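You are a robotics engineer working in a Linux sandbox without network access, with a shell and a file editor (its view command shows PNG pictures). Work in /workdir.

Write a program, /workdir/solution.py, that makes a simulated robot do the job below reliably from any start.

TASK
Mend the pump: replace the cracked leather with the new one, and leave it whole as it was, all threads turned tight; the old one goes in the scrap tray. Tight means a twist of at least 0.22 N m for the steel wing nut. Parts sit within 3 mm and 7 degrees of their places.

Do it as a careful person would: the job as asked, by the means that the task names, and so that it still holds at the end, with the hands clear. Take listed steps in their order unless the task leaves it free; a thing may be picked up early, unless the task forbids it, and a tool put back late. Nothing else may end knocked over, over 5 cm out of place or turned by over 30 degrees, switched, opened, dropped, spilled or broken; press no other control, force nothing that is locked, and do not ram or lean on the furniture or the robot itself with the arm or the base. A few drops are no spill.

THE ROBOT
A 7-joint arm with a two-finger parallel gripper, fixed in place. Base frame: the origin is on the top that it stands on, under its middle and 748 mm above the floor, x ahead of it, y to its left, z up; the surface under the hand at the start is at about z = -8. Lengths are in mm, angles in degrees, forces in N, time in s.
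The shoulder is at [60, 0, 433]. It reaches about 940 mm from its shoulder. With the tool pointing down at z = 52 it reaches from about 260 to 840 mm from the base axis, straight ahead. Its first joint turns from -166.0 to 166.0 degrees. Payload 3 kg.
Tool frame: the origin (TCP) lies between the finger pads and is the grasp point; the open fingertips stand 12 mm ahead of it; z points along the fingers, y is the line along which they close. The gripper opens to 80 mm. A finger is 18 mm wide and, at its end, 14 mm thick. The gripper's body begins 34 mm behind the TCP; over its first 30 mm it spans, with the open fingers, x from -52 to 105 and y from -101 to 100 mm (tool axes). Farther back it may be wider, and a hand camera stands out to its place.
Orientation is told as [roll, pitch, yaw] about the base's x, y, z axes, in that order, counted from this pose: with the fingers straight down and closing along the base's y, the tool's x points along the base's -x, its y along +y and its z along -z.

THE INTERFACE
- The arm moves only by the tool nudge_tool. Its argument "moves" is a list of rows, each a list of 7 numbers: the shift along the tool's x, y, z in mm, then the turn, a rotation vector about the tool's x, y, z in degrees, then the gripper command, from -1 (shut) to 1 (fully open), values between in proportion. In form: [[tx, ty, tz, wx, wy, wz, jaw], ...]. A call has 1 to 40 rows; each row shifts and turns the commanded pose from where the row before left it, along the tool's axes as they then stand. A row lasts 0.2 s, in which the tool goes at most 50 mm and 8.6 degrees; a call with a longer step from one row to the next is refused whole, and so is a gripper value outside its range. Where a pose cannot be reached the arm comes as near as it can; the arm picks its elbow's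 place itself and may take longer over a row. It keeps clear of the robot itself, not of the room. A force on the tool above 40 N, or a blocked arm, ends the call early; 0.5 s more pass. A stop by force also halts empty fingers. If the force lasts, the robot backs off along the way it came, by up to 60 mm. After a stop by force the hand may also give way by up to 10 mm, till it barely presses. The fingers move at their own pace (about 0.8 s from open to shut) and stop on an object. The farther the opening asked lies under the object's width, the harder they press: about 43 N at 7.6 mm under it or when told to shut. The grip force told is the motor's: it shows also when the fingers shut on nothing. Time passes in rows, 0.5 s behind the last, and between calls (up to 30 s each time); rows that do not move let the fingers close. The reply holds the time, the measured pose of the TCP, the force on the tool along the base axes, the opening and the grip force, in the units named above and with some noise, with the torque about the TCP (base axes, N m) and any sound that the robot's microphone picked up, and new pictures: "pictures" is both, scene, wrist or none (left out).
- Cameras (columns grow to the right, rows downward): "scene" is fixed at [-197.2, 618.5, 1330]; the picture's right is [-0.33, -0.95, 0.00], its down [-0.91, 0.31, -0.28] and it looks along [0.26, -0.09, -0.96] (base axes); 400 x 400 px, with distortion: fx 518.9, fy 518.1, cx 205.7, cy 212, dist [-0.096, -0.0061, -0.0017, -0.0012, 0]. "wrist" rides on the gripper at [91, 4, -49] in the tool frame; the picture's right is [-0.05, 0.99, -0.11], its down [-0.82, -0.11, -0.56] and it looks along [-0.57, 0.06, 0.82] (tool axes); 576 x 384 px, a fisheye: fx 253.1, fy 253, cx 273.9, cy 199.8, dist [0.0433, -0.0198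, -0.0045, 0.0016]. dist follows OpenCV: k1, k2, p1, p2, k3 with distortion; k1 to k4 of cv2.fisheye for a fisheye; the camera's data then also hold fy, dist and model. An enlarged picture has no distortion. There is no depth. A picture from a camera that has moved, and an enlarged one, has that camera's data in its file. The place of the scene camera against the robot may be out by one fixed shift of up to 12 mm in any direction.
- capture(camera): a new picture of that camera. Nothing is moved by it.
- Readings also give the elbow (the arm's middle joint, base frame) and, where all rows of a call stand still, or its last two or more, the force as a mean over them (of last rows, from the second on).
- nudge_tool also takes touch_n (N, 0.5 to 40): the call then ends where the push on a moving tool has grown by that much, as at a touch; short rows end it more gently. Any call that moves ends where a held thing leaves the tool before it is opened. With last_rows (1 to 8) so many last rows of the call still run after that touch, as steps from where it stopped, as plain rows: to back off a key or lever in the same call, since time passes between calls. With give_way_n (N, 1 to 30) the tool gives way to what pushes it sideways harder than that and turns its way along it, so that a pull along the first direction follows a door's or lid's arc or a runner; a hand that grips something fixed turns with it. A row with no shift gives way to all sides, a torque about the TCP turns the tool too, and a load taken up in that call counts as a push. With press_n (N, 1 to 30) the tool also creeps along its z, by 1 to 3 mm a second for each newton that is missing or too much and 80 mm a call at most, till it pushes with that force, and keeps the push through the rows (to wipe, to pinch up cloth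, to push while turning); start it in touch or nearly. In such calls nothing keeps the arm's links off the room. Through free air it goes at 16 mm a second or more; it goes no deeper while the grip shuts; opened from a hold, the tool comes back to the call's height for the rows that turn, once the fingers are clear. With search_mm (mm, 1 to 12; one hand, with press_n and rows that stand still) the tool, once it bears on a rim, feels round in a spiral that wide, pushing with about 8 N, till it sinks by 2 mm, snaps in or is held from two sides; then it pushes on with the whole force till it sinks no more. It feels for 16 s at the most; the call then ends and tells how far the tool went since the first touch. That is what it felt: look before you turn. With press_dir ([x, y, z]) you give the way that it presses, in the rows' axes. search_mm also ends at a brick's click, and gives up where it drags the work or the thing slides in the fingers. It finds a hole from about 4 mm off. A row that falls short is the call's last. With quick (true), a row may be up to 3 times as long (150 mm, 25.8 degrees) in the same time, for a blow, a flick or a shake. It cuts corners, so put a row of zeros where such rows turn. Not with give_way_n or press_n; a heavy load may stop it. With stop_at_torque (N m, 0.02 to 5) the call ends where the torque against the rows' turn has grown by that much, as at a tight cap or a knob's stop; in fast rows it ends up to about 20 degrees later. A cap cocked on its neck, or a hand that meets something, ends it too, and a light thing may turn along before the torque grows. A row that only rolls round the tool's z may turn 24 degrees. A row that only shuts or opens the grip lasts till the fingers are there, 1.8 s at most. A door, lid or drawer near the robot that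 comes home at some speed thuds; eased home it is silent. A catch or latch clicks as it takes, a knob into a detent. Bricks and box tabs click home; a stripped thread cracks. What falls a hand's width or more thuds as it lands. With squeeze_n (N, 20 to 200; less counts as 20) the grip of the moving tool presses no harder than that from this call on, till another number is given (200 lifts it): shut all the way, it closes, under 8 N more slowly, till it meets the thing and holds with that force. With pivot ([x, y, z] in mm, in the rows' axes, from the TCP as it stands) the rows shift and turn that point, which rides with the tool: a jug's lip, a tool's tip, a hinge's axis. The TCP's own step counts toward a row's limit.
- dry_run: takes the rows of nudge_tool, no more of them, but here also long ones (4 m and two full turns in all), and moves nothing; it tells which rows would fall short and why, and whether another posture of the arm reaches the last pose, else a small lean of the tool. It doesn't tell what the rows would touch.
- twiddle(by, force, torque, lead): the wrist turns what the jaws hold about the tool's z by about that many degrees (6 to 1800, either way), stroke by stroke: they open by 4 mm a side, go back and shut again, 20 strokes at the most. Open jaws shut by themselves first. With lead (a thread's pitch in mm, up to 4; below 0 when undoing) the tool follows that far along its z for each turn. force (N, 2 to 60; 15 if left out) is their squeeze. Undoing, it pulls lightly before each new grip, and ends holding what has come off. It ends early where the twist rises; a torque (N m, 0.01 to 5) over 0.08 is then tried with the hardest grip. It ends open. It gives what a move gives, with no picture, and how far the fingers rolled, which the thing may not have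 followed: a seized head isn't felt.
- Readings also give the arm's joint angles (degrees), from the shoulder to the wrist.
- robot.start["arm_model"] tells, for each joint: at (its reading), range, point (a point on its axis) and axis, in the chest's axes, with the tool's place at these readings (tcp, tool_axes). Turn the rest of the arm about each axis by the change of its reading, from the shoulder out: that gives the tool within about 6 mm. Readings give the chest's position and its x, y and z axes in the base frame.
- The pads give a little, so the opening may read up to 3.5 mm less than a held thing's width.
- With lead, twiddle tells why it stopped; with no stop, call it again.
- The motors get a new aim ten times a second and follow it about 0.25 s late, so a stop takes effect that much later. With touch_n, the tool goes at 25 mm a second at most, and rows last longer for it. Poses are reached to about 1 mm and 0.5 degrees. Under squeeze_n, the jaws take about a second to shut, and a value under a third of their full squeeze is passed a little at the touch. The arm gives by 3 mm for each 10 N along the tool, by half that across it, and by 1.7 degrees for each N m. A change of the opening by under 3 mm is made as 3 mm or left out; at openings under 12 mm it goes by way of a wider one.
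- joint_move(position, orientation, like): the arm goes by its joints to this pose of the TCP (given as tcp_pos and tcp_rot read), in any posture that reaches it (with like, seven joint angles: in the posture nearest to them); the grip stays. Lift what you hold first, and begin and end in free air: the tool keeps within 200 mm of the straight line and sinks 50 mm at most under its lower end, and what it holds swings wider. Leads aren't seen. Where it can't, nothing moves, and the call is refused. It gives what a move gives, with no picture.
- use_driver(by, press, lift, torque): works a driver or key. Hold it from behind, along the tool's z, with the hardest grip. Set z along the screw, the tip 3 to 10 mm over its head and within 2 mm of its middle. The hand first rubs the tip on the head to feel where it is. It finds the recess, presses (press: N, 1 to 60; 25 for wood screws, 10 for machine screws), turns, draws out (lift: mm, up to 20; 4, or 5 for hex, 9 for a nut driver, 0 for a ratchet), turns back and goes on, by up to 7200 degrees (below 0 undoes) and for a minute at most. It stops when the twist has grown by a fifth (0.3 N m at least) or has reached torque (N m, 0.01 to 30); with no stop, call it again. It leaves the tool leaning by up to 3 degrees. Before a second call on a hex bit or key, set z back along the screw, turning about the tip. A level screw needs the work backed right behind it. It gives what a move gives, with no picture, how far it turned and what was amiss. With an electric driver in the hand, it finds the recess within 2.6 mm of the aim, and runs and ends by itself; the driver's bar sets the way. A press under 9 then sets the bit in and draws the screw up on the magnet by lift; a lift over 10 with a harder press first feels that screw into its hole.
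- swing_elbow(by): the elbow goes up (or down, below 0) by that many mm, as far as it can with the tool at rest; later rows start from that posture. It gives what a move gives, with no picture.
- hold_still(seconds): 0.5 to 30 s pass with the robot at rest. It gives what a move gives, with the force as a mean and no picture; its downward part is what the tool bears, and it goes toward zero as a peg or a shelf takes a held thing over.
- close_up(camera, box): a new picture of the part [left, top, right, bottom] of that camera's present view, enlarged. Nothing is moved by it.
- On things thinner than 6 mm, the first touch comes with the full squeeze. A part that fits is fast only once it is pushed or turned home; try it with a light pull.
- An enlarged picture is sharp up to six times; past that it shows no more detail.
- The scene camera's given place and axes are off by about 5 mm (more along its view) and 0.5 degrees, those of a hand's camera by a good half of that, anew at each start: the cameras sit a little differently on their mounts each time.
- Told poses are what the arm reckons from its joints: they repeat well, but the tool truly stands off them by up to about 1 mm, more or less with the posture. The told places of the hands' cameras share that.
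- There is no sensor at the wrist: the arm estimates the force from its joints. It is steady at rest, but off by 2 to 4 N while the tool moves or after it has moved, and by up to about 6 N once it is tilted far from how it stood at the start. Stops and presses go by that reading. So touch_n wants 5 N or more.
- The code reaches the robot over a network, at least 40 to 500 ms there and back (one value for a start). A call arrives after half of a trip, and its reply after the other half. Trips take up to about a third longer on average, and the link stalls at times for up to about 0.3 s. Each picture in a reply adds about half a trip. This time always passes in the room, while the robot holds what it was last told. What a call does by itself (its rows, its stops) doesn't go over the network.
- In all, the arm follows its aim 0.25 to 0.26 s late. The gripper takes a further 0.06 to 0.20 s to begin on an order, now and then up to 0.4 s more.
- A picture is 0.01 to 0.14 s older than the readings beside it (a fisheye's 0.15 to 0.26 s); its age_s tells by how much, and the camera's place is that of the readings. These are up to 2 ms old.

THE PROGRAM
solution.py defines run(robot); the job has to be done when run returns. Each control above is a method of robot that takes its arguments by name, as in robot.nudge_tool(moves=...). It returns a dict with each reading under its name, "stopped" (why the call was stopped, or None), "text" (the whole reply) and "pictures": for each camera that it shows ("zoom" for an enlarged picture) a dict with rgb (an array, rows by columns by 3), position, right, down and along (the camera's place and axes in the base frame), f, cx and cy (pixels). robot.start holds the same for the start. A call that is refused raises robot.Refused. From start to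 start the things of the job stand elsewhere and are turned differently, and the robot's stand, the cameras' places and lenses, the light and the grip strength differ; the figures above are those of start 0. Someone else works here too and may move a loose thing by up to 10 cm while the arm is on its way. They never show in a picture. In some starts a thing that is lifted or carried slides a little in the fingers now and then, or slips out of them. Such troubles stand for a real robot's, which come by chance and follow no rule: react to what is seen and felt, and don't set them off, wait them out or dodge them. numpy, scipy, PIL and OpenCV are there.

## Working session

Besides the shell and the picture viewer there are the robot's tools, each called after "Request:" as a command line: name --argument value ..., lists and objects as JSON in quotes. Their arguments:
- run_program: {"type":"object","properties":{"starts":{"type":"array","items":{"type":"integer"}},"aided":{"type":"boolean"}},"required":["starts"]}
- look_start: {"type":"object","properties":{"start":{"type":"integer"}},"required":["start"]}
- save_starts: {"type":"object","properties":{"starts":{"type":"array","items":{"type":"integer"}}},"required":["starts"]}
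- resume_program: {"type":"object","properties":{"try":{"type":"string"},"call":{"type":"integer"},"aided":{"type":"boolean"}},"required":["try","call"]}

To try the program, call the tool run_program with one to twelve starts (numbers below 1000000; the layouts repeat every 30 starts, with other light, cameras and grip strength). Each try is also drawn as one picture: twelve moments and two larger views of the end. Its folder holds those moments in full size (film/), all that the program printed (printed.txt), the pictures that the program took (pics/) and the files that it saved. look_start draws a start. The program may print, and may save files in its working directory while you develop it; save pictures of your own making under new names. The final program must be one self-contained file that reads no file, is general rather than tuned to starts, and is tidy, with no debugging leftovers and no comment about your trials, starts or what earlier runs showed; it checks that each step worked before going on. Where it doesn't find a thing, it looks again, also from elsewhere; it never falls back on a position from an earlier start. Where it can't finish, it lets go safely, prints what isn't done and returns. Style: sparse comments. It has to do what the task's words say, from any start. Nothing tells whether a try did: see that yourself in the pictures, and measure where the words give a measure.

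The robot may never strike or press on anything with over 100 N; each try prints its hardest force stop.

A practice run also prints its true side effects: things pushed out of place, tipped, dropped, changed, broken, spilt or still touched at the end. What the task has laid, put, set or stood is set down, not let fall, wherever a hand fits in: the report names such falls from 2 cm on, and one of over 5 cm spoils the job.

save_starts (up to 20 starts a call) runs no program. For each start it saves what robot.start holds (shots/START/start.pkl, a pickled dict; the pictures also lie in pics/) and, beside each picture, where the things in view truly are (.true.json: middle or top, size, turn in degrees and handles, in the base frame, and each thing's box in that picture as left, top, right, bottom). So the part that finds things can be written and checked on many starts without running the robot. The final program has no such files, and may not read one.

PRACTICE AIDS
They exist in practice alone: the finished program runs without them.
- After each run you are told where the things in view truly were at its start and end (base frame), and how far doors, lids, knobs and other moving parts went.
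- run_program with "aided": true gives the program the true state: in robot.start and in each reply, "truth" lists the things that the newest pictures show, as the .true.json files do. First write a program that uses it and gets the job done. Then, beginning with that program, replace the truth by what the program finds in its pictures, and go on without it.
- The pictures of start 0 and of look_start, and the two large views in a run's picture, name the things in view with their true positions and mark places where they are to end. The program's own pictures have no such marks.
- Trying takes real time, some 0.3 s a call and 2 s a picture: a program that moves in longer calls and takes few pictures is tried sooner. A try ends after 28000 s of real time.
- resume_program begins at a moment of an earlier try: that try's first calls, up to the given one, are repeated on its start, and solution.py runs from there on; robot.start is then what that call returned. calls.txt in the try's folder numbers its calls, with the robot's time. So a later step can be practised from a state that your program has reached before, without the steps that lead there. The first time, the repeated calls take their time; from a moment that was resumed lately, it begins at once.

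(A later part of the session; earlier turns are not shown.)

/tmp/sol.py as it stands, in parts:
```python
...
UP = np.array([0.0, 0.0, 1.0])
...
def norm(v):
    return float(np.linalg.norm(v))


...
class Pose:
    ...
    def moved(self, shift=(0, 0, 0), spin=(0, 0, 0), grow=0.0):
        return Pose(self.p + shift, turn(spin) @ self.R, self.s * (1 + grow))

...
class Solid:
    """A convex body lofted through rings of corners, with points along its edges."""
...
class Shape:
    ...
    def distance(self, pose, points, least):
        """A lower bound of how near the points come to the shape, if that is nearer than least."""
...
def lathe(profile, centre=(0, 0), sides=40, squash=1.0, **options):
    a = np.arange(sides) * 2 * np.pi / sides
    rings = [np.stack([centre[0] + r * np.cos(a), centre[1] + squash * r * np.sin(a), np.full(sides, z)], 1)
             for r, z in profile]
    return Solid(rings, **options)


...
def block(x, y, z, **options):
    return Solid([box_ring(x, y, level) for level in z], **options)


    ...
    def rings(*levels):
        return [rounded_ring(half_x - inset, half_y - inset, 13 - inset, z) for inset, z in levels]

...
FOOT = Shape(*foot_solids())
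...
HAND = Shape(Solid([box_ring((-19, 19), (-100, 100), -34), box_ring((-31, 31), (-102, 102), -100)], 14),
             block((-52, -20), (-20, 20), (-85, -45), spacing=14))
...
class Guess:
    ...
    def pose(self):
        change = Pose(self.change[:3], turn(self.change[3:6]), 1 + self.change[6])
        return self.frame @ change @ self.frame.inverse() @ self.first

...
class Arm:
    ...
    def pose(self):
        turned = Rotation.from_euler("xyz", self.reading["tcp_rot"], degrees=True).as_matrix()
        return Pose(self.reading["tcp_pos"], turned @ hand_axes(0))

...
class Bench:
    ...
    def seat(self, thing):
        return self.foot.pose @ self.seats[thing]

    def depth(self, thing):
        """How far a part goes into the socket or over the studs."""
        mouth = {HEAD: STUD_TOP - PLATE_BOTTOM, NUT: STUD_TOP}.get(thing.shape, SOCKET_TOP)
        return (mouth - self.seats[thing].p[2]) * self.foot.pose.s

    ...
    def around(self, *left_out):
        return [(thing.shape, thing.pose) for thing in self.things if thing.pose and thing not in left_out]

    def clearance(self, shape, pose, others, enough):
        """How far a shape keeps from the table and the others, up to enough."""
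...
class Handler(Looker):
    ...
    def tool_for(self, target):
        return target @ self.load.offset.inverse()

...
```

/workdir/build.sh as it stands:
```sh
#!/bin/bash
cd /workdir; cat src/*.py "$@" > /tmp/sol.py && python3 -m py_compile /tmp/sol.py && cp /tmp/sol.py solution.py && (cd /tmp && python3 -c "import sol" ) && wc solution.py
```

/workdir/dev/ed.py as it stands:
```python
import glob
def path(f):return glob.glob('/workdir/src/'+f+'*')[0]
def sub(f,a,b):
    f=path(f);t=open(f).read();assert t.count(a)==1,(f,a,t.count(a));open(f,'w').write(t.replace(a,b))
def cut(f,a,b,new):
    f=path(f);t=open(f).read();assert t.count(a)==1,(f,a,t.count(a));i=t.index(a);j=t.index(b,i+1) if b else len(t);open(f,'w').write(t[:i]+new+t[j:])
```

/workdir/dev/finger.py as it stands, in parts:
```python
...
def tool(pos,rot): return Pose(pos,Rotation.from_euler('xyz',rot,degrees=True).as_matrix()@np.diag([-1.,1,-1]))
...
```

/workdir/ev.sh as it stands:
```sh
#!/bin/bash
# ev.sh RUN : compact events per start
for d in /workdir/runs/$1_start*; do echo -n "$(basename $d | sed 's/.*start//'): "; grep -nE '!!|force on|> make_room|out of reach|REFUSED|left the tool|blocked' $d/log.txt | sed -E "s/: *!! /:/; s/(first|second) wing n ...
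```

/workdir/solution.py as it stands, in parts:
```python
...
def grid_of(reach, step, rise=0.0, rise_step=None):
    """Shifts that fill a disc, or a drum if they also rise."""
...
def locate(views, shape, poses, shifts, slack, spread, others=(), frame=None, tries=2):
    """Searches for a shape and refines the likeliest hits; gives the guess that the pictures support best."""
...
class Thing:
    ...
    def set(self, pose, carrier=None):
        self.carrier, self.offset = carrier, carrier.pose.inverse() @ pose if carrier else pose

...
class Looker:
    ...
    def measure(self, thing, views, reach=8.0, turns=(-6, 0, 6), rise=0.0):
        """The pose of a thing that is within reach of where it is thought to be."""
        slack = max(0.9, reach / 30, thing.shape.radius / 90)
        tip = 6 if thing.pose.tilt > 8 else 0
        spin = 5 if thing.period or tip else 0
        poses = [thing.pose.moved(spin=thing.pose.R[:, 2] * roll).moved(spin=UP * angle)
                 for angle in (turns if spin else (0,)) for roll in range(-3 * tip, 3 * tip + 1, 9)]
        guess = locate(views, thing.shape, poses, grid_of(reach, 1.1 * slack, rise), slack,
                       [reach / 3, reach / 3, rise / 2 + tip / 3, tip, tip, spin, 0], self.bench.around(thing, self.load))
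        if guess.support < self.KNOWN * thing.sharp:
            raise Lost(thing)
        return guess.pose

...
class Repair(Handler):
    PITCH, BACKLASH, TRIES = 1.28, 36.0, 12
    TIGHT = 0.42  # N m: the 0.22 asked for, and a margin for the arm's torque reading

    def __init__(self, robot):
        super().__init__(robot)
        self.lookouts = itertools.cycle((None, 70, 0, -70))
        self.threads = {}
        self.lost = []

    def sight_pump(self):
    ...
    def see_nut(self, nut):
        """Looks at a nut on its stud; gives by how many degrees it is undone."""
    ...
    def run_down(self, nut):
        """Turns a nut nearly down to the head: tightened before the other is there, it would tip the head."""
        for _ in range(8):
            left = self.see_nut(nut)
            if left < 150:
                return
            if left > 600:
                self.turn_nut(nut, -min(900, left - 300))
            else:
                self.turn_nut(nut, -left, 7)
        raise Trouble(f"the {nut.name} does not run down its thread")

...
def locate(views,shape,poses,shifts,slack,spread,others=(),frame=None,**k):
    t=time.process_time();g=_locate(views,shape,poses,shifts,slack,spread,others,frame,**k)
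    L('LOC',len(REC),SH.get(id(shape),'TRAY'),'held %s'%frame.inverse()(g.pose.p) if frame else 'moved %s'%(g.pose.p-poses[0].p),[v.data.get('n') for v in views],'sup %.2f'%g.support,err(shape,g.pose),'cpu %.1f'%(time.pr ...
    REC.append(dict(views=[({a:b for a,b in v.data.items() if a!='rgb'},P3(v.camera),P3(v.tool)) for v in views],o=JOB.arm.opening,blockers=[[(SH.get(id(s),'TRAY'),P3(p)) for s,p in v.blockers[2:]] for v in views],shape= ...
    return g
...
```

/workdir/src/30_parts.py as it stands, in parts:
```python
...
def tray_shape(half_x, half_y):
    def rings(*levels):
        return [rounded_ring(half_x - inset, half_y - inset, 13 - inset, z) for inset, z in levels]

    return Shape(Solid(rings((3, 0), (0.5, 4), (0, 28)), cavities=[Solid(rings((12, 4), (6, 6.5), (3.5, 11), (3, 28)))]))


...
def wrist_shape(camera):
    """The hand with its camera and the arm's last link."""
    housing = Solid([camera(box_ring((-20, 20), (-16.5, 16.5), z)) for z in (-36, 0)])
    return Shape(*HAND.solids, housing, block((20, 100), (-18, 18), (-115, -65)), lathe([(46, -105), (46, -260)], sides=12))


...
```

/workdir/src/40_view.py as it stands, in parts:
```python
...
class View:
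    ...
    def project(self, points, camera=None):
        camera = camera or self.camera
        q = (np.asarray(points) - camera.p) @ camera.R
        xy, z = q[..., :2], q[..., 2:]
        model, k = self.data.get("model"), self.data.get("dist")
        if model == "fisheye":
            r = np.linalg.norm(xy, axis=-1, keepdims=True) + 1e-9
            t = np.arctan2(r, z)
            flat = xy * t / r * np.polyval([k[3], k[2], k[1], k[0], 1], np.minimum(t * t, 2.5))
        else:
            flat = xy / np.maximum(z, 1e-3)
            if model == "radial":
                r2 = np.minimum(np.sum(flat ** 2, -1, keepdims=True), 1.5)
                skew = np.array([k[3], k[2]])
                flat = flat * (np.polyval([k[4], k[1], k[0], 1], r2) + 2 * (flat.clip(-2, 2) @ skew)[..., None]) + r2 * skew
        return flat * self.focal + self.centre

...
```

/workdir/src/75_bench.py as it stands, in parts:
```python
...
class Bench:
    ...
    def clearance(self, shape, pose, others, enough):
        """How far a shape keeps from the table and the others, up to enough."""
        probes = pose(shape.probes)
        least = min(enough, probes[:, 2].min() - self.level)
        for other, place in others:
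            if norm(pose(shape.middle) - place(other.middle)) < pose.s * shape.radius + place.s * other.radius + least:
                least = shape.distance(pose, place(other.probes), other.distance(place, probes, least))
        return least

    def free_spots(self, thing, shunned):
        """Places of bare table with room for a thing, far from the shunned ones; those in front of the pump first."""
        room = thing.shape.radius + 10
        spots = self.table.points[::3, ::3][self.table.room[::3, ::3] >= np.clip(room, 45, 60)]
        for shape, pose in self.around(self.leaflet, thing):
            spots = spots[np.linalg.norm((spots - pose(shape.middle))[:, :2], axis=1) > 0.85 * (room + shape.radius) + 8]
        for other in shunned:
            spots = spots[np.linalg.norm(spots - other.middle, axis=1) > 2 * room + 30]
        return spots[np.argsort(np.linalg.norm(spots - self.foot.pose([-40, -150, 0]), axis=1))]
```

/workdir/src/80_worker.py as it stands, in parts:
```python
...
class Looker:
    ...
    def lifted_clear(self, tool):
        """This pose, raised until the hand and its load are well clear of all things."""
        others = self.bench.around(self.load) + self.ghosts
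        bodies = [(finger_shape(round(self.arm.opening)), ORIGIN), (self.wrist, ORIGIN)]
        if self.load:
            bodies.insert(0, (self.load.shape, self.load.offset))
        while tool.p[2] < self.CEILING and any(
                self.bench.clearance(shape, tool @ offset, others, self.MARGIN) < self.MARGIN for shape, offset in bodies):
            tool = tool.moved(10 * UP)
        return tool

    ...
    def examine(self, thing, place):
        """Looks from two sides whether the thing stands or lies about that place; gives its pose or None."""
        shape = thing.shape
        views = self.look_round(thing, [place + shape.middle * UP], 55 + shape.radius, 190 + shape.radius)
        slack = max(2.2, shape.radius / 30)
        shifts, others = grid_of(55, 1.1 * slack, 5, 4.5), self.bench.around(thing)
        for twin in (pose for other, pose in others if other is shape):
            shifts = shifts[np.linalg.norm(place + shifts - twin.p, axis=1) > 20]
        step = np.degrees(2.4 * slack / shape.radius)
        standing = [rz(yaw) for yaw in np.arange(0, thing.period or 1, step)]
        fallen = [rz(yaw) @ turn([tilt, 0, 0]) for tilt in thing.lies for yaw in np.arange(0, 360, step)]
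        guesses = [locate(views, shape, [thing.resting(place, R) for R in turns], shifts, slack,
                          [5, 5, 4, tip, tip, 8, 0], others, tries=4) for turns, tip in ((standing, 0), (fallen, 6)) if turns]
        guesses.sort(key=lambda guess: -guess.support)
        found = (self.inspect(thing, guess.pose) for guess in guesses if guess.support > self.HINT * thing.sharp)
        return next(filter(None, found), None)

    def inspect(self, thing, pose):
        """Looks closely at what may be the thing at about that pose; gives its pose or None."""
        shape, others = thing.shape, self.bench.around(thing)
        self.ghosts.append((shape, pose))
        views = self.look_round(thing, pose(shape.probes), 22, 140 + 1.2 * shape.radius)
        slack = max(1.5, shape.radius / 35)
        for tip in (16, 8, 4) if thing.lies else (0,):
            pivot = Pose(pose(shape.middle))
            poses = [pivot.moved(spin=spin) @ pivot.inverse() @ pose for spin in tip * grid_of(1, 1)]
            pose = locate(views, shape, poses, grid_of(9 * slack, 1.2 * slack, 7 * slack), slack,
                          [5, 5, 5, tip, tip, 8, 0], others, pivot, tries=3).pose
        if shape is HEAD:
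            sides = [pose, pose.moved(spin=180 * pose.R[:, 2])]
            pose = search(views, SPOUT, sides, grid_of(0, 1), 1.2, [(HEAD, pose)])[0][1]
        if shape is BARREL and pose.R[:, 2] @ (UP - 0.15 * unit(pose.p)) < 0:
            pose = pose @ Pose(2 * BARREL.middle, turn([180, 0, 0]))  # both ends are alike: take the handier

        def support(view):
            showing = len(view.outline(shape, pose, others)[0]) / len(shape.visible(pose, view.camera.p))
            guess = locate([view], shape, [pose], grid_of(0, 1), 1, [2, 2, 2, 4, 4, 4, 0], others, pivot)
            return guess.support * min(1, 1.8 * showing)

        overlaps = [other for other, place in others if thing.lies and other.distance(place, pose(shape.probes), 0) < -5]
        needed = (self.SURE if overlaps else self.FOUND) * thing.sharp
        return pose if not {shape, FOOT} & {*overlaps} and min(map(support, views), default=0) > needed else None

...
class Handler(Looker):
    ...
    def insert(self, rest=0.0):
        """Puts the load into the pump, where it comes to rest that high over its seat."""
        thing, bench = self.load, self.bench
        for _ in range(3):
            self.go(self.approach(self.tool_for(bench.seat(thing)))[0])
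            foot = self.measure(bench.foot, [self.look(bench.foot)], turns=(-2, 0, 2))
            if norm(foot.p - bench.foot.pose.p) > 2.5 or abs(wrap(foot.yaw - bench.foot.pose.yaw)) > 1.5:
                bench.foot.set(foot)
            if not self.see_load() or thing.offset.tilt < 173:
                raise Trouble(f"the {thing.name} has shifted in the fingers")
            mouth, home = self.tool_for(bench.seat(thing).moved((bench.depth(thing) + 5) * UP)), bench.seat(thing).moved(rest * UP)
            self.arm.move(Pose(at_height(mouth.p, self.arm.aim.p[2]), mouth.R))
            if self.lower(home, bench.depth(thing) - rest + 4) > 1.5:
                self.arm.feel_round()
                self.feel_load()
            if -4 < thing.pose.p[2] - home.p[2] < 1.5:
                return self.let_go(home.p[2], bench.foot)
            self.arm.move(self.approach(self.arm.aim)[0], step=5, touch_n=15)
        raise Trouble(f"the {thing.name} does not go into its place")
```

Request:
run_program --starts '[152,154,157,158,159,160,161,162,166,167,176,172]' --aided true

```text
start 152: the program ran to its end; ended at 1535 s after 835 calls; force stops 0; side effects: none; picture: runs/039_start152/film.png
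truly, at the start (base frame, mm): hand pump foot middle [294.0, 424.0, 70.0], turned -80.0 degrees; new leather middle [222.0, 132.0, 19.0], turned -92.0 degrees; brass pump barrel middle [280.0, 421.0, 80.0], turned -80.0 degrees; blue pump head middle [263.0, 418.0, 142.0], turned -80.0 degrees; steel wing nut middle [271.0, 476.0, 139.0], turned -80.0 degrees; steel wing nut middle [290.0, 366.0, 139.0], turned -80.0 degrees; scrap top [233.0, 621.0, 3.0], turned -84.0 degrees; hand pump leaflet middle [517.0, 384.0, 132.0], turned -90.0 degrees
truly, at the end (base frame, mm): hand pump foot middle [293.0, 423.0, 70.0], turned -80.0 degrees; brass pump barrel middle [280.0, 422.0, 80.0], turned -80.0 degrees; blue pump head middle [262.0, 419.0, 142.0], turned -80.0 degrees; steel wing nut middle [270.0, 476.0, 138.0], turned -87.0 degrees; steel wing nut middle [290.0, 366.0, 139.0], turned 164.0 degrees; cracked leather middle [235.0, 620.0, 14.0], turned -80.0 degrees; scrap top [233.0, 621.0, 3.0], turned -84.0 degrees; scrap tray middle [233.0, 621.0, 13.0], turned -84.0 degrees; hand pump leaflet middle [517.0, 384.0, 132.0], turned -90.0 degrees
The pump is mended: new leather in, both wing nuts tight, the cracked leather in the scrap tray.

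start 154: the program ran to its end; ended at 1599 s after 945 calls; force stops 0; side effects: none; picture: runs/039_start154/film.png
truly, at the start (base frame, mm): hand pump foot middle [389.0, -276.0, 70.0], turned 129.0 degrees; new leather middle [228.0, -21.0, 15.0], turned 130.0 degrees; brass pump barrel middle [400.0, -267.0, 81.0], turned 129.0 degrees; blue pump head middle [414.0, -255.0, 147.0], turned 129.0 degrees; steel wing nut middle [437.0, -312.0, 143.0], turned 129.0 degrees; steel wing nut middle [362.0, -221.0, 143.0], turned 129.0 degrees; scrap top [548.0, -423.0, 0.0], turned 122.0 degrees; spares board middle [228.0, -21.0, 0.0], turned 130.0 degrees
truly, at the end (base frame, mm): hand pump foot middle [389.0, -275.0, 70.0], turned 129.0 degrees; brass pump barrel middle [400.0, -267.0, 81.0], turned 128.0 degrees; blue pump head middle [415.0, -255.0, 147.0], turned 129.0 degrees; steel wing nut middle [437.0, -312.0, 142.0], turned -103.0 degrees; steel wing nut middle [362.0, -221.0, 143.0], turned -86.0 degrees; cracked leather middle [548.0, -424.0, 11.0], turned 130.0 degrees; scrap top [548.0, -423.0, 0.0], turned 122.0 degrees; scrap tray middle [548.0, -423.0, 11.0], turned 122.0 degrees; hand pump leaflet middle [210.0, -446.0, 128.0], turned 121.0 degrees
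The pump is mended: new leather in, both wing nuts tight, the cracked leather in the scrap tray.

start 157: the program ran to its end; ended at 1406 s after 798 calls; force stops 0; side effects: none; picture: runs/039_start157/film.png
truly, at the start (base frame, mm): hand pump foot middle [493.0, 197.0, 72.0], turned 172.0 degrees; new leather middle [187.0, 251.0, 13.0], turned 178.0 degrees; brass pump barrel middle [495.0, 212.0, 83.0], turned 172.0 degrees; blue pump head middle [498.0, 232.0, 153.0], turned 172.0 degrees; steel wing nut middle [557.0, 204.0, 149.0], turned 172.0 degrees; steel wing nut middle [433.0, 221.0, 149.0], turned 172.0 degrees; scrap top [725.0, 203.0, -4.0], turned 156.0 degrees; hand pump leaflet middle [534.0, -54.0, 125.0], turned 165.0 degrees
truly, at the end (base frame, mm): hand pump foot middle [493.0, 198.0, 72.0], turned 172.0 degrees; brass pump barrel middle [495.0, 213.0, 83.0], turned 172.0 degrees; blue pump head middle [498.0, 232.0, 153.0], turned 172.0 degrees; steel wing nut middle [557.0, 204.0, 148.0], turned 3.0 degrees; steel wing nut middle [433.0, 221.0, 149.0], turned 85.0 degrees; cracked leather middle [724.0, 202.0, 8.0], turned 172.0 degrees; scrap top [725.0, 203.0, -4.0], turned 156.0 degrees; hand pump leaflet middle [534.0, -54.0, 125.0], turned 165.0 degrees; scrap tray middle [725.0, 203.0, 5.0], turned 156.0 degrees
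The pump is mended: new leather in, both wing nuts tight, the cracked leather in the scrap tray.

start 158: the program ran to its end; ended at 1706 s after 894 calls; force stops 0; side effects: none; picture: runs/039_start158/film.png
truly, at the start (base frame, mm): hand pump foot middle [386.0, -312.0, 73.0], turned 123.0 degrees; new leather middle [251.0, -19.0, 14.0], turned 130.0 degrees; brass pump barrel middle [399.0, -304.0, 85.0], turned 123.0 degrees; blue pump head middle [415.0, -293.0, 155.0], turned 123.0 degrees; steel wing nut middle [433.0, -357.0, 151.0], turned 123.0 degrees; steel wing nut middle [365.0, -251.0, 151.0], turned 123.0 degrees; scrap top [585.0, -452.0, -2.0], turned 111.0 degrees; hand pump leaflet middle [214.0, -438.0, 126.0], turned 132.0 degrees
truly, at the end (base frame, mm): hand pump foot middle [386.0, -312.0, 73.0], turned 123.0 degrees; brass pump barrel middle [400.0, -304.0, 84.0], turned 123.0 degrees; blue pump head middle [417.0, -293.0, 155.0], turned 123.0 degrees; steel wing nut middle [433.0, -357.0, 150.0], turned -2.0 degrees; steel wing nut middle [365.0, -251.0, 151.0], turned 108.0 degrees; cracked leather middle [584.0, -452.0, 10.0], turned 122.0 degrees; scrap top [585.0, -452.0, -2.0], turned 111.0 degrees; hand pump leaflet middle [214.0, -438.0, 126.0], turned 132.0 degrees; scrap tray middle [585.0, -452.0, 8.0], turned 111.0 degrees
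The pump is mended: new leather in, both wing nuts tight, the cracked leather in the scrap tray.

start 159: the program ran to its end; ended at 1192 s after 787 calls; force stops 0; side effects: none; picture: runs/039_start159/film.png
truly, at the start (base frame, mm): hand pump foot middle [73.0, -569.0, 70.0], turned 126.0 degrees; new leather middle [-58.0, -284.0, 12.0], turned 128.0 degrees; brass pump barrel middle [85.0, -560.0, 81.0], turned 126.0 degrees; blue pump head middle [101.0, -548.0, 151.0], turned 126.0 degrees; steel wing nut middle [121.0, -610.0, 147.0], turned 126.0 degrees; steel wing nut middle [48.0, -509.0, 147.0], turned 126.0 degrees; scrap top [264.0, -738.0, -5.0], turned 152.0 degrees
truly, at the end (base frame, mm): hand pump foot middle [73.0, -569.0, 70.0], turned 126.0 degrees; new leather middle [85.0, -560.0, 45.0], turned 125.0 degrees; brass pump barrel middle [85.0, -560.0, 81.0], turned 127.0 degrees; blue pump head middle [101.0, -549.0, 151.0], turned 126.0 degrees; steel wing nut middle [121.0, -610.0, 146.0], turned -15.0 degrees; steel wing nut middle [48.0, -509.0, 147.0], turned 169.0 degrees; cracked leather middle [265.0, -740.0, 7.0], turned 126.0 degrees; scrap top [264.0, -738.0, -5.0], turned 152.0 degrees; scrap tray middle [264.0, -738.0, 6.0], turned 152.0 degrees; hand pump leaflet middle [-162.0, -657.0, 123.0], turned 124.0 degrees
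The pump is mended: new leather in, both wing nuts tight, the cracked leather in the scrap tray.

start 160: the program ran to its end; ended at 1451 s after 839 calls; force stops 0; side effects: none; picture: runs/039_start160/film.png
truly, at the start (base frame, mm): hand pump foot middle [297.0, 414.0, 65.0], turned -133.0 degrees; new leather middle [29.0, 236.0, 14.0], turned -134.0 degrees; brass pump barrel middle [287.0, 423.0, 75.0], turned -133.0 degrees; blue pump head middle [274.0, 435.0, 136.0], turned -133.0 degrees; steel wing nut middle [324.0, 463.0, 133.0], turned -133.0 degrees; steel wing nut middle [249.0, 383.0, 133.0], turned -133.0 degrees; scrap top [416.0, 558.0, -1.0], turned -128.0 degrees; hand pump leaflet middle [404.0, 202.0, 128.0], turned -137.0 degrees; corn mill crank middle [433.0, -255.0, 161.0], turned to -0.0 degrees (shut 0.0, open 360.0)
truly, at the end (base frame, mm): hand pump foot middle [296.0, 414.0, 65.0], turned -133.0 degrees; brass pump barrel middle [286.0, 423.0, 75.0], turned -129.0 degrees; blue pump head middle [274.0, 435.0, 136.0], turned -133.0 degrees; steel wing nut middle [324.0, 463.0, 132.0], turned -52.0 degrees; steel wing nut middle [249.0, 383.0, 133.0], turned 164.0 degrees; cracked leather middle [416.0, 557.0, 10.0], turned -133.0 degrees; scrap top [416.0, 558.0, -1.0], turned -128.0 degrees; scrap tray middle [416.0, 558.0, 10.0], turned -128.0 degrees; hand pump leaflet middle [404.0, 202.0, 128.0], turned -137.0 degrees
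truly, parts that move: corn mill crank turns from 0 (shut) to 360 (open) degrees: -0 at the start, -0 to -0 on the way, -0 at the end
The pump is mended: new leather in, both wing nuts tight, the cracked leather in the scrap tray.

start 161: the program ran to its end; ended at 1533 s after 940 calls; force stops 0; side effects: none; picture: runs/039_start161/film.png
truly, at the start (base frame, mm): hand pump foot middle [464.0, 25.0, 72.0], turned 172.0 degrees; new leather middle [175.0, 107.0, 14.0], turned 178.0 degrees; brass pump barrel middle [466.0, 40.0, 83.0], turned 172.0 degrees; blue pump head middle [469.0, 59.0, 152.0], turned 172.0 degrees; steel wing nut middle [527.0, 31.0, 148.0], turned 172.0 degrees; steel wing nut middle [405.0, 48.0, 148.0], turned 172.0 degrees; scrap top [713.0, 70.0, -2.0], turned -174.0 degrees; hand pump leaflet middle [433.0, -186.0, 126.0], turned 175.0 degrees
truly, at the end (base frame, mm): hand pump foot middle [464.0, 25.0, 72.0], turned 172.0 degrees; brass pump barrel middle [466.0, 40.0, 83.0], turned 173.0 degrees; blue pump head middle [470.0, 59.0, 152.0], turned 172.0 degrees; steel wing nut middle [527.0, 31.0, 147.0], turned -13.0 degrees; steel wing nut middle [405.0, 48.0, 148.0], turned -76.0 degrees; cracked leather middle [714.0, 72.0, 9.0], turned 172.0 degrees; scrap top [713.0, 70.0, -2.0], turned -174.0 degrees; hand pump leaflet middle [433.0, -186.0, 126.0], turned 175.0 degrees; scrap tray middle [713.0, 70.0, 7.0], turned -174.0 degrees
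The pump is mended: new leather in, both wing nuts tight, the cracked leather in the scrap tray.

start 162: the program ran to its end; ended at 1313 s after 813 calls; force stops 0; side effects: none; picture: runs/039_start162/film.png
truly, at the start (base frame, mm): hand pump foot middle [201.0, 406.0, 69.0], turned -144.0 degrees; new leather middle [-75.0, 274.0, 17.0], turned -139.0 degrees; brass pump barrel middle [194.0, 417.0, 79.0], turned -144.0 degrees; blue pump head middle [183.0, 432.0, 143.0], turned -144.0 degrees; steel wing nut middle [240.0, 450.0, 139.0], turned -144.0 degrees; steel wing nut middle [147.0, 384.0, 139.0], turned -144.0 degrees; scrap top [329.0, 583.0, 1.0], turned -175.0 degrees; hand pump leaflet middle [386.0, 254.0, 130.0], turned -150.0 degrees
truly, at the end (base frame, mm): hand pump foot middle [202.0, 406.0, 69.0], turned -145.0 degrees; brass pump barrel middle [194.0, 418.0, 79.0], turned -145.0 degrees; blue pump head middle [183.0, 433.0, 143.0], turned -145.0 degrees; steel wing nut middle [240.0, 450.0, 138.0], turned -12.0 degrees; steel wing nut middle [148.0, 384.0, 139.0], turned -159.0 degrees; cracked leather middle [330.0, 584.0, 12.0], turned -144.0 degrees; scrap top [329.0, 583.0, 1.0], turned -175.0 degrees; hand pump leaflet middle [386.0, 254.0, 130.0], turned -150.0 degrees; scrap tray middle [329.0, 583.0, 10.0], turned -175.0 degrees
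The pump is mended: new leather in, both wing nuts tight, the cracked leather in the scrap tray.

start 166: the program ran to its end; ended at 1605 s after 984 calls; force stops 0; side effects: none; picture: runs/039_start166/film.png
truly, at the start (base frame, mm): hand pump foot middle [182.0, 495.0, 63.0], turned -121.0 degrees; new leather middle [-35.0, 253.0, 12.0], turned -123.0 degrees; brass pump barrel middle [170.0, 502.0, 73.0], turned -121.0 degrees; blue pump head middle [155.0, 511.0, 136.0], turned -121.0 degrees; steel wing nut middle [199.0, 550.0, 133.0], turned -121.0 degrees; steel wing nut middle [141.0, 454.0, 133.0], turned -121.0 degrees; scrap top [299.0, 664.0, -4.0], turned -118.0 degrees; hand pump leaflet middle [347.0, 309.0, 124.0], turned -141.0 degrees; spares board middle [-35.0, 253.0, -4.0], turned -123.0 degrees
truly, at the end (base frame, mm): hand pump foot middle [182.0, 495.0, 63.0], turned -121.0 degrees; brass pump barrel middle [170.0, 502.0, 73.0], turned -122.0 degrees; blue pump head middle [155.0, 512.0, 136.0], turned -122.0 degrees; steel wing nut middle [200.0, 550.0, 132.0], turned 167.0 degrees; steel wing nut middle [141.0, 454.0, 133.0], turned -130.0 degrees; cracked leather middle [298.0, 664.0, 6.0], turned -125.0 degrees; scrap top [299.0, 664.0, -4.0], turned -118.0 degrees; scrap tray middle [299.0, 664.0, 6.0], turned -118.0 degrees; hand pump leaflet middle [347.0, 309.0, 124.0], turned -141.0 degrees
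The pump is mended: new leather in, both wing nuts tight, the cracked leather in the scrap tray.

start 167: the program ran to its end; ended at 1731 s after 1031 calls; force stops 0; side effects: none; picture: runs/039_start167/film.png
truly, at the start (base frame, mm): hand pump foot middle [218.0, 372.0, 76.0], turned -84.0 degrees; new leather middle [216.0, 56.0, 20.0], turned -86.0 degrees; brass pump barrel middle [204.0, 371.0, 86.0], turned -84.0 degrees; blue pump head middle [185.0, 369.0, 154.0], turned -84.0 degrees; steel wing nut middle [197.0, 431.0, 150.0], turned -84.0 degrees; steel wing nut middle [210.0, 311.0, 150.0], turned -84.0 degrees; scrap top [158.0, 568.0, 3.0], turned -67.0 degrees; scrap tray middle [158.0, 568.0, 13.0], turned -67.0 degrees
truly, at the end (base frame, mm): hand pump foot middle [218.0, 372.0, 76.0], turned -84.0 degrees; brass pump barrel middle [204.0, 371.0, 86.0], turned -84.0 degrees; blue pump head middle [185.0, 369.0, 154.0], turned -84.0 degrees; steel wing nut middle [197.0, 431.0, 149.0], turned -33.0 degrees; steel wing nut middle [210.0, 311.0, 150.0], turned -33.0 degrees; cracked leather middle [159.0, 568.0, 15.0], turned -84.0 degrees; scrap top [158.0, 568.0, 3.0], turned -67.0 degrees; scrap tray middle [158.0, 568.0, 13.0], turned -67.0 degrees; hand pump leaflet middle [450.0, 260.0, 132.0], turned -77.0 degrees
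The pump is mended: new leather in, both wing nuts tight, the cracked leather in the scrap tray.

start 176: the program ran to its end; ended at 1466 s after 909 calls; force stops 0; side effects: none; picture: runs/039_start176/film.png
truly, at the start (base frame, mm): hand pump foot middle [273.0, 333.0, 65.0], turned -65.0 degrees; new leather middle [201.0, 21.0, 13.0], turned -94.0 degrees; brass pump barrel middle [261.0, 327.0, 76.0], turned -65.0 degrees; blue pump head middle [244.0, 319.0, 140.0], turned -65.0 degrees; steel wing nut middle [236.0, 379.0, 137.0], turned -65.0 degrees; steel wing nut middle [285.0, 275.0, 137.0], turned -65.0 degrees; scrap top [263.0, 554.0, -4.0], turned -93.0 degrees
truly, at the end (base frame, mm): hand pump foot middle [273.0, 333.0, 65.0], turned -65.0 degrees; brass pump barrel middle [261.0, 327.0, 76.0], turned -65.0 degrees; blue pump head middle [243.0, 320.0, 140.0], turned -65.0 degrees; steel wing nut middle [236.0, 380.0, 136.0], turned -111.0 degrees; steel wing nut middle [284.0, 274.0, 137.0], turned -124.0 degrees; cracked leather middle [263.0, 552.0, 7.0], turned -63.0 degrees; scrap top [263.0, 554.0, -4.0], turned -93.0 degrees; scrap tray middle [263.0, 554.0, 6.0], turned -93.0 degrees; hand pump leaflet middle [506.0, 296.0, 125.0], turned -95.0 degrees
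The pump is mended: new leather in, both wing nuts tight, the cracked leather in the scrap tray.

start 172: the program ran to its end; ended at 2090 s after 1070 calls; force stops 0; side effects: none; picture: runs/039_start172/film.png
truly, at the start (base frame, mm): hand pump foot middle [474.0, 148.0, 69.0], turned -143.0 degrees; new leather middle [234.0, -32.0, 13.0], turned -135.0 degrees; brass pump barrel middle [465.0, 160.0, 80.0], turned -143.0 degrees; blue pump head middle [454.0, 175.0, 147.0], turned -143.0 degrees; steel wing nut middle [513.0, 196.0, 143.0], turned -143.0 degrees; steel wing nut middle [417.0, 124.0, 143.0], turned -143.0 degrees; scrap top [615.0, 318.0, -3.0], turned -126.0 degrees
truly, at the end (base frame, mm): hand pump foot middle [474.0, 148.0, 69.0], turned -143.0 degrees; brass pump barrel middle [466.0, 160.0, 80.0], turned -143.0 degrees; blue pump head middle [454.0, 175.0, 147.0], turned -143.0 degrees; steel wing nut middle [513.0, 196.0, 142.0], turned 144.0 degrees; steel wing nut middle [417.0, 124.0, 143.0], turned 106.0 degrees; cracked leather middle [616.0, 318.0, 8.0], turned -142.0 degrees; scrap top [615.0, 318.0, -3.0], turned -126.0 degrees; scrap tray middle [615.0, 318.0, 6.0], turned -126.0 degrees; hand pump leaflet middle [610.0, -71.0, 125.0], turned -147.0 degrees
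The pump is mended: new leather in, both wing nuts tight, the cracked leather in the scrap tray.
```

```bash
cd /workdir; sed -i "s/left the tool|blocked'/left the tool|blocked'/; s/\$d\/log.txt | sed/\$d\/log.txt | grep -vE 'o (1[0-9]|2[0-9])\\\\.[0-9] g [0-9.]+ stopped in row [0-9]: the held' | sed/" ev.sh; ./ev.sh 039; cat > dev/tight.py <<'E'
import glob,re,sys
for f in sorted(sum([glob.glob(f'/workdir/runs/{r}_start*/log.txt') for r in sys.argv[1:]],[])):
    t=open(f).read().replace('np.float64','');k=t.find('> run_down')
    if k<0:continue
    o=[];stack=[]
    for l in t[k:].split('\n'):
        s=l.strip();d=len(l)-len(s)
        if s.startswith('>'):
            stack=stack[:d]+[s.split()[1]]
            if s.split()[1] in('tighten','run_down'):o.append('|'+s.split()[1][0]+('1' if 'first' in s else '2'))
        elif s.startswith('=') and d<=len(stack):
            if stack[d-1]=='see_nut' and float(s[2:])<700:o.append('%d'%float(s[2:]))
            if stack[d-1]=='stroke':
                a,fr,tw=eval(s[2:])
                if stack[0]=='tighten' or not fr:o.append('(%d%s)'%(a,'' if fr else ' %.2f'%tw))
    print(f.split('/')[-2][9:],' '.join(o).replace(' |','|'))
E
python3 dev/tight.py 038 039
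```

```text
152: 
154: 
157: 
158: 592:lostL 
159: 
160: 522:SLIP 523:hand was stopped on its way 530:lostL 
161: 
162: 591:ref 
166: 
167: 1052:SLIP 1053:hand was stopped on its way 1060:lostN 
172: 537:SLIP 538:hand was stopped on its way 545:lostN 1427:SLIP 
176: 702:lostH 946:oor 
144 |r1 298 60|r2 355 0|t2 1 (-124) (-179) (-51) (-28) (-8 0.44) -300|t1 22 (-50) (-58 0.31) -33 (-12 0.64) -30|t2 -294 (-10 0.45) -285
145 |r1 314 -9|r2 347 67|t2 -12 (-90) (-180) (-100 0.62) -304|t1 47 (-33) (-61 0.67) -126|t2 -327 (-10 0.68) -266
146 |r1 394 35|r2 384 170 -170|t2 -52 (-118) (-121) (-31) (-3 0.78) -208|t1 3 (-30) (-50 -0.11) 10 (-42) (-21) (-9 0.44) -66|t2 -201 (-8 0.64) -263
147 |r1 289 -61|r2 277 95|t2 55 (-117) (-178) (-23) (-3 0.53) -216|t1 -85 (-25 0.54) -86|t2 -288 (-11 0.59) -259
148 |r1 227 66|r2 317 5|t2 -24 (-174) (-179) (-43 0.03) -392 (-28) (-13 0.38) -361 (-12 0.61) -335|t1 133 (-34) (-14 0.57) -10|t2 -344 (-9 0.55) -340Traceback (most recent call last):
  File "/workdir/dev/tight.py", line 14, in <module>
    a,fr,tw=eval(s[2:])
            ~~~~^^^^^^^
  File "<string>", line 1, in <module>
NameError: name 'np' is not defined
```

```bash
cd /workdir && sed -i '1s/.*/import glob,re,sys,numpy as np/' dev/tight.py; python3 dev/tight.py 038 039 | tail -n +6
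```

```text
149 |r1 524 -2|r2 627 341 -9|t2 -81 (-61) (-176) (-27) (-12 0.30) -372 (-28) (0 0.57) -301|t1 28 (-29 0.37) -63 (-21 0.35) -56 (-27) (-6 0.11) -45 (-27) (-22) (-19) (-6 0.82) -116|t2 -289 (-8 0.79) -303
150 |r1 370 14|r2 345 -2|t2 36 (-91) (-155) (-28) (-7 0.46) -182|t1 -5 (-42) (-30) (-13 0.23) 3 (-27) (-16 0.47) -120|t2 -201 (-8 0.47) -108
151 |r1 447 81|r2 390 39|t2 -2 (-159) (-167) (-10 0.88) -257|t1 -2 (-55) (-39) (-11 0.49) -97|t2 -286 (-10 0.53) -320
153 |r1 314 75|r2 422 -23|t2 41 (-128) (-180) (-179) (-25 -0.12) -434 (-26 -0.03) -539 (-17 0.51) -438|t1 158 (-60) (-39) (-26) (-30) (-22 0.47) -51|t2 -569 (-10 0.57) -384
155 |r1 310 36|r2 275 82|t2 66 (-180) (-11 0.85) -137|t1 -60 (-38) (-7 0.70) -82|t2 -131 (-8 0.45) -75
156 |r1 630 404 61|r2 636 336 45|t2 -20 (-97) (-179) (-110) (-14 0.34) -358 (-23 0.38) -248 (-7 0.49) -411|t1 -88 (-139) (-28) (-12 0.51) -150|t2 -405 (-9 0.57) -454
152 |r1 239 72|r2 293 -41|t2 9 (-124) (-179) (-38) (-68) (-11 0.94) -428|t1 135 (-34) (-35) (-22 0.49) 38|t2 -424 (-9 0.51) -328
154 |r1 403 11|r2 564 3|t2 47 (-197) (-176) (-30 1.14) -429|t1 140 (-61) (-36 0.26) 51 (-16 0.39) 11 (-50) (-19) (-16 0.54) -198|t2 -262 (-8 0.45) -243
157 |r1 289 -11|r2 326 0|t2 -9 (-153) (-140) (-20 0.46) -347|t1 -8 (-57) (-12 0.52) -14|t2 -306 (-9 0.53) -337
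158 |r1 340 -35|r2 277 38|t2 74 (-107) (-180) (-73 -0.06) -248 (-10 0.38) -301 (-21 0.66) -305|t1 -51 (-52 -0.01) -111 (-20 0.52) -62|t2 -333 (-9 0.55) -337
159 |r1 328 41|r2 395 -54|t2 29 (-195) (-67 0.30) -197 (-14 0.76) -254|t1 38 (-79 0.59) 27|t2 -163 (-11 0.44) -276
160 |r1 245 129|r2 249 51|t2 -17 (-138) (-180) (-61 0.07) -327 (-14 0.56) -318|t1 -8 (-81) (-35) (-51) (-19 0.65) -71|t2 -354 (-8 0.51) -410
161 |r1 431 -71|r2 434 -109|t2 -31 (-147) (-80 0.35) -234 (-18 0.26) -238 (-69 0.65) -340|t1 -17 (-10 0.46) -7|t2 -305 (-9 0.47) -274
162 |r1 323 21|r2 364 -15|t2 31 (-222) (-24 0.04) -190 (-22 0.49) -178|t1 2 (-88) (-16 0.53) 6|t2 -221 (-8 0.59) -301
166 |r1 206 71|r2 574 -3|t2 43 (-182) (-179) (-20 -0.10) -315 (-16 0.40) -298 (-22 0.50) -351|t1 132 (-61 0.07) 17 (-16 0.32) -47 (-24 0.49) -16|t2 -213 (-9 0.66) -258
167 |r1 652 272 -70|r2 540 82|t2 27 (-62) (-179) (-31 0.34) -201 (-17 0.39) -213 (-12 0.39) -272 (-11 -0.03) -274 (-10 0.68) -239|t1 -126 (-44) (-16 0.47) -124|t2 -296 (-8 0.54) -216
172 |r1 361 15|r2 629 318 45|t2 37 (-137) (-167) (-23) (-3 0.36) -256 (-9 0.58) -252|t1 -21 (-25 0.40) -26 (-39) (-19 0.50) -108|t2 -192 (-8 0.35) -229 (-10 0.52) -205
176 |r1 477 16|r2 246 100|t2 24 (-97) (-180) (-179) (-91) (-18 0.38) -451 (-29) (-3 0.56) -498|t1 -64 (-74) (-10 0.22) -144 (-13 0.44) -154|t2 -609 (-8 0.53) -474
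```

```bash
cd /workdir/dev && python3 - <<'E'
from ed import *
sub('90','''    PITCH, BACKLASH, TRIES = 1.28, 36.0, 12
''','''    PITCH, BACKLASH, SNUG, TRIES = 1.28, 36.0, -120.0, 12
''')
sub('90','''            left = self.see_nut(nut)
''','''            left = self.see_nut(nut) - self.SNUG
''')
E
cd .. && ./build.sh && awk 'length>120{print FILENAME":"FNR": "length}' src/*.py; python3 - <<'E'
import ast,re
t=open('/workdir/solution.py').read();T=ast.parse(t)
names=[n.name for n in ast.walk(T) if isinstance(n,(ast.FunctionDef,ast.ClassDef))]+[x.id for n in ast.walk(T) if isinstance(n,ast.Assign) for g in n.targets for x in ast.walk(g) if isinstance(x,ast.Name)]+[x.attr for n in ast.walk(T) if isinstance(n,ast.Assign) for g in n.targets for x in ast.walk(g) if isinstance(x,ast.Attribute)]
print([n for n in set(names) if len(re.findall(r'\b'+n+r'\b',t))<2])
for f in ast.walk(T):
    if isinstance(f,ast.FunctionDef):
        st={x.id for x in ast.walk(f) if isinstance(x,ast.Name) and isinstance(x.ctx,ast.Store)}|{a.arg for a in f.args.args};ld={x.id for x in ast.walk(f) if isinstance(x,ast.Name) and isinstance(x.ctx,ast.Load)}
        if st-ld-{'_','self'}:print(f.name,st-ld-{'_','self'})
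E
```

```text
 1679  9749 84982 solution.py
src/30_parts.py:54: 121
src/30_parts.py:72: 124
src/40_view.py:34: 124
src/75_bench.py:91: 121
src/80_worker.py:28: 123
src/80_worker.py:106: 122
src/80_worker.py:126: 126
src/80_worker.py:153: 121
src/80_worker.py:162: 121
src/80_worker.py:415: 131
['__matmul__', '__call__']
```

```bash
cd /workdir/dev && python3 - <<'E'
from ed import *
sub('30','''    return Shape(Solid(rings((3, 0), (0.5, 4), (0, 28)), cavities=[Solid(rings((12, 4), (6, 6.5), (3.5, 11), (3, 28)))]))''','''    hollow = Solid(rings((12, 4), (6, 6.5), (3.5, 11), (3, 28)))
    return Shape(Solid(rings((3, 0), (0.5, 4), (0, 28)), cavities=[hollow]))''')
sub('30','''    return Shape(*HAND.solids, housing, block((20, 100), (-18, 18), (-115, -65)), lathe([(46, -105), (46, -260)], sides=12))''','''    link = lathe([(46, -105), (46, -260)], sides=12)
    return Shape(*HAND.solids, housing, block((20, 100), (-18, 18), (-115, -65)), link)''')
sub('40','''                flat = flat * (np.polyval([k[4], k[1], k[0], 1], r2) + 2 * (flat.clip(-2, 2) @ skew)[..., None]) + r2 * skew''','''                stretch = np.polyval([k[4], k[1], k[0], 1], r2) + 2 * (flat.clip(-2, 2) @ skew)[..., None]
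                flat = flat * stretch + r2 * skew''')
sub('75','''        for shape, pose in self.around(self.leaflet, thing):
            spots = spots[np.linalg.norm((spots - pose(shape.middle))[:, :2], axis=1) > 0.85 * (room + shape.radius) + 8]''','''        for shape, pose in self.around(self.leaflet, thing):
            apart = np.linalg.norm((spots - pose(shape.middle))[:, :2], axis=1)
            spots = spots[apart > 0.85 * (room + shape.radius) + 8]''')
sub('80','''        while tool.p[2] < self.CEILING and any(
                self.bench.clearance(shape, tool @ offset, others, self.MARGIN) < self.MARGIN for shape, offset in bodies):
''','''        while tool.p[2] < self.CEILING and any(
                self.bench.clearance(shape, tool @ offset, others, self.MARGIN) < self.MARGIN
                for shape, offset in bodies):
''')
sub('80','''                          [5, 5, 4, tip, tip, 8, 0], others, tries=4) for turns, tip in ((standing, 0), (fallen, 6)) if turns]''','''                          [5, 5, 4, tip, tip, 8, 0], others, tries=4)
                   for turns, tip in ((standing, 0), (fallen, 6)) if turns]''')
sub('80','''        overlaps = [other for other, place in others if thing.lies and other.distance(place, pose(shape.probes), 0) < -5]
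''','''        probes = pose(shape.probes)
        overlaps = {other for other, place in others if thing.lies and other.distance(place, probes, 0) < -5}
''')
sub('80','{shape, FOOT} & {*overlaps}','{shape, FOOT} & overlaps')
sub('80','''            mouth, home = self.tool_for(bench.seat(thing).moved((bench.depth(thing) + 5) * UP)), bench.seat(thing).moved(rest * UP)
''','''            home = bench.seat(thing).moved(rest * UP)
            mouth = self.tool_for(bench.seat(thing).moved((bench.depth(thing) + 5) * UP))
''')
E
cd ..; awk 'length>120{print FILENAME":"FNR": "$0}' src/*.py
```

```text
src/80_worker.py:107:                        [reach / 3, reach / 3, rise / 2 + tip / 3, tip, tip, spin, 0], self.bench.around(thing, self.load))
src/80_worker.py:165:             view.blockers += [(other.shape, other.pose) for other in bench.things if thing not in (other, other.carrier)]
```

```bash
cd /workdir/dev && python3 - <<'E'
from ed import *
sub('80','''        guess = locate(views, thing.shape, poses, grid_of(reach, 1.1 * slack, rise), slack,
                       [reach / 3, reach / 3, rise / 2 + tip / 3, tip, tip, spin, 0], self.bench.around(thing, self.load))''','''        spread = [reach / 3, reach / 3, rise / 2 + tip / 3, tip, tip, spin, 0]
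        guess = locate(views, thing.shape, poses, grid_of(reach, 1.1 * slack, rise), slack, spread,
                       self.bench.around(thing, self.load))''')
sub('80','''            view.blockers += [(other.shape, other.pose) for other in bench.things if thing not in (other, other.carrier)]''','''            view.blockers += bench.around(thing, *[other for other in bench.things if other.carrier is thing])''')
E
cd ..; ./build.sh && python3 dev/smoke.py 'J.take_off(b.head)' 'J.seek(b.nuts[0])' 'J.fit_part(b.barrel)' 'len(J.find_pump())' 'J.run_down(b.nuts[0])' 2>&1 | tail; cp -r src /tmp/src_040; cp solution.py /tmp/solution_040.py
```

```text
 1688  9766 85157 solution.py
J.take_off(b.head) -> None
J.seek(b.nuts[0]) -> None
J.fit_part(b.barrel) Trouble the barrel does not go into its place
len(J.find_pump()) -> 4
J.run_down(b.nuts[0]) -> None
```

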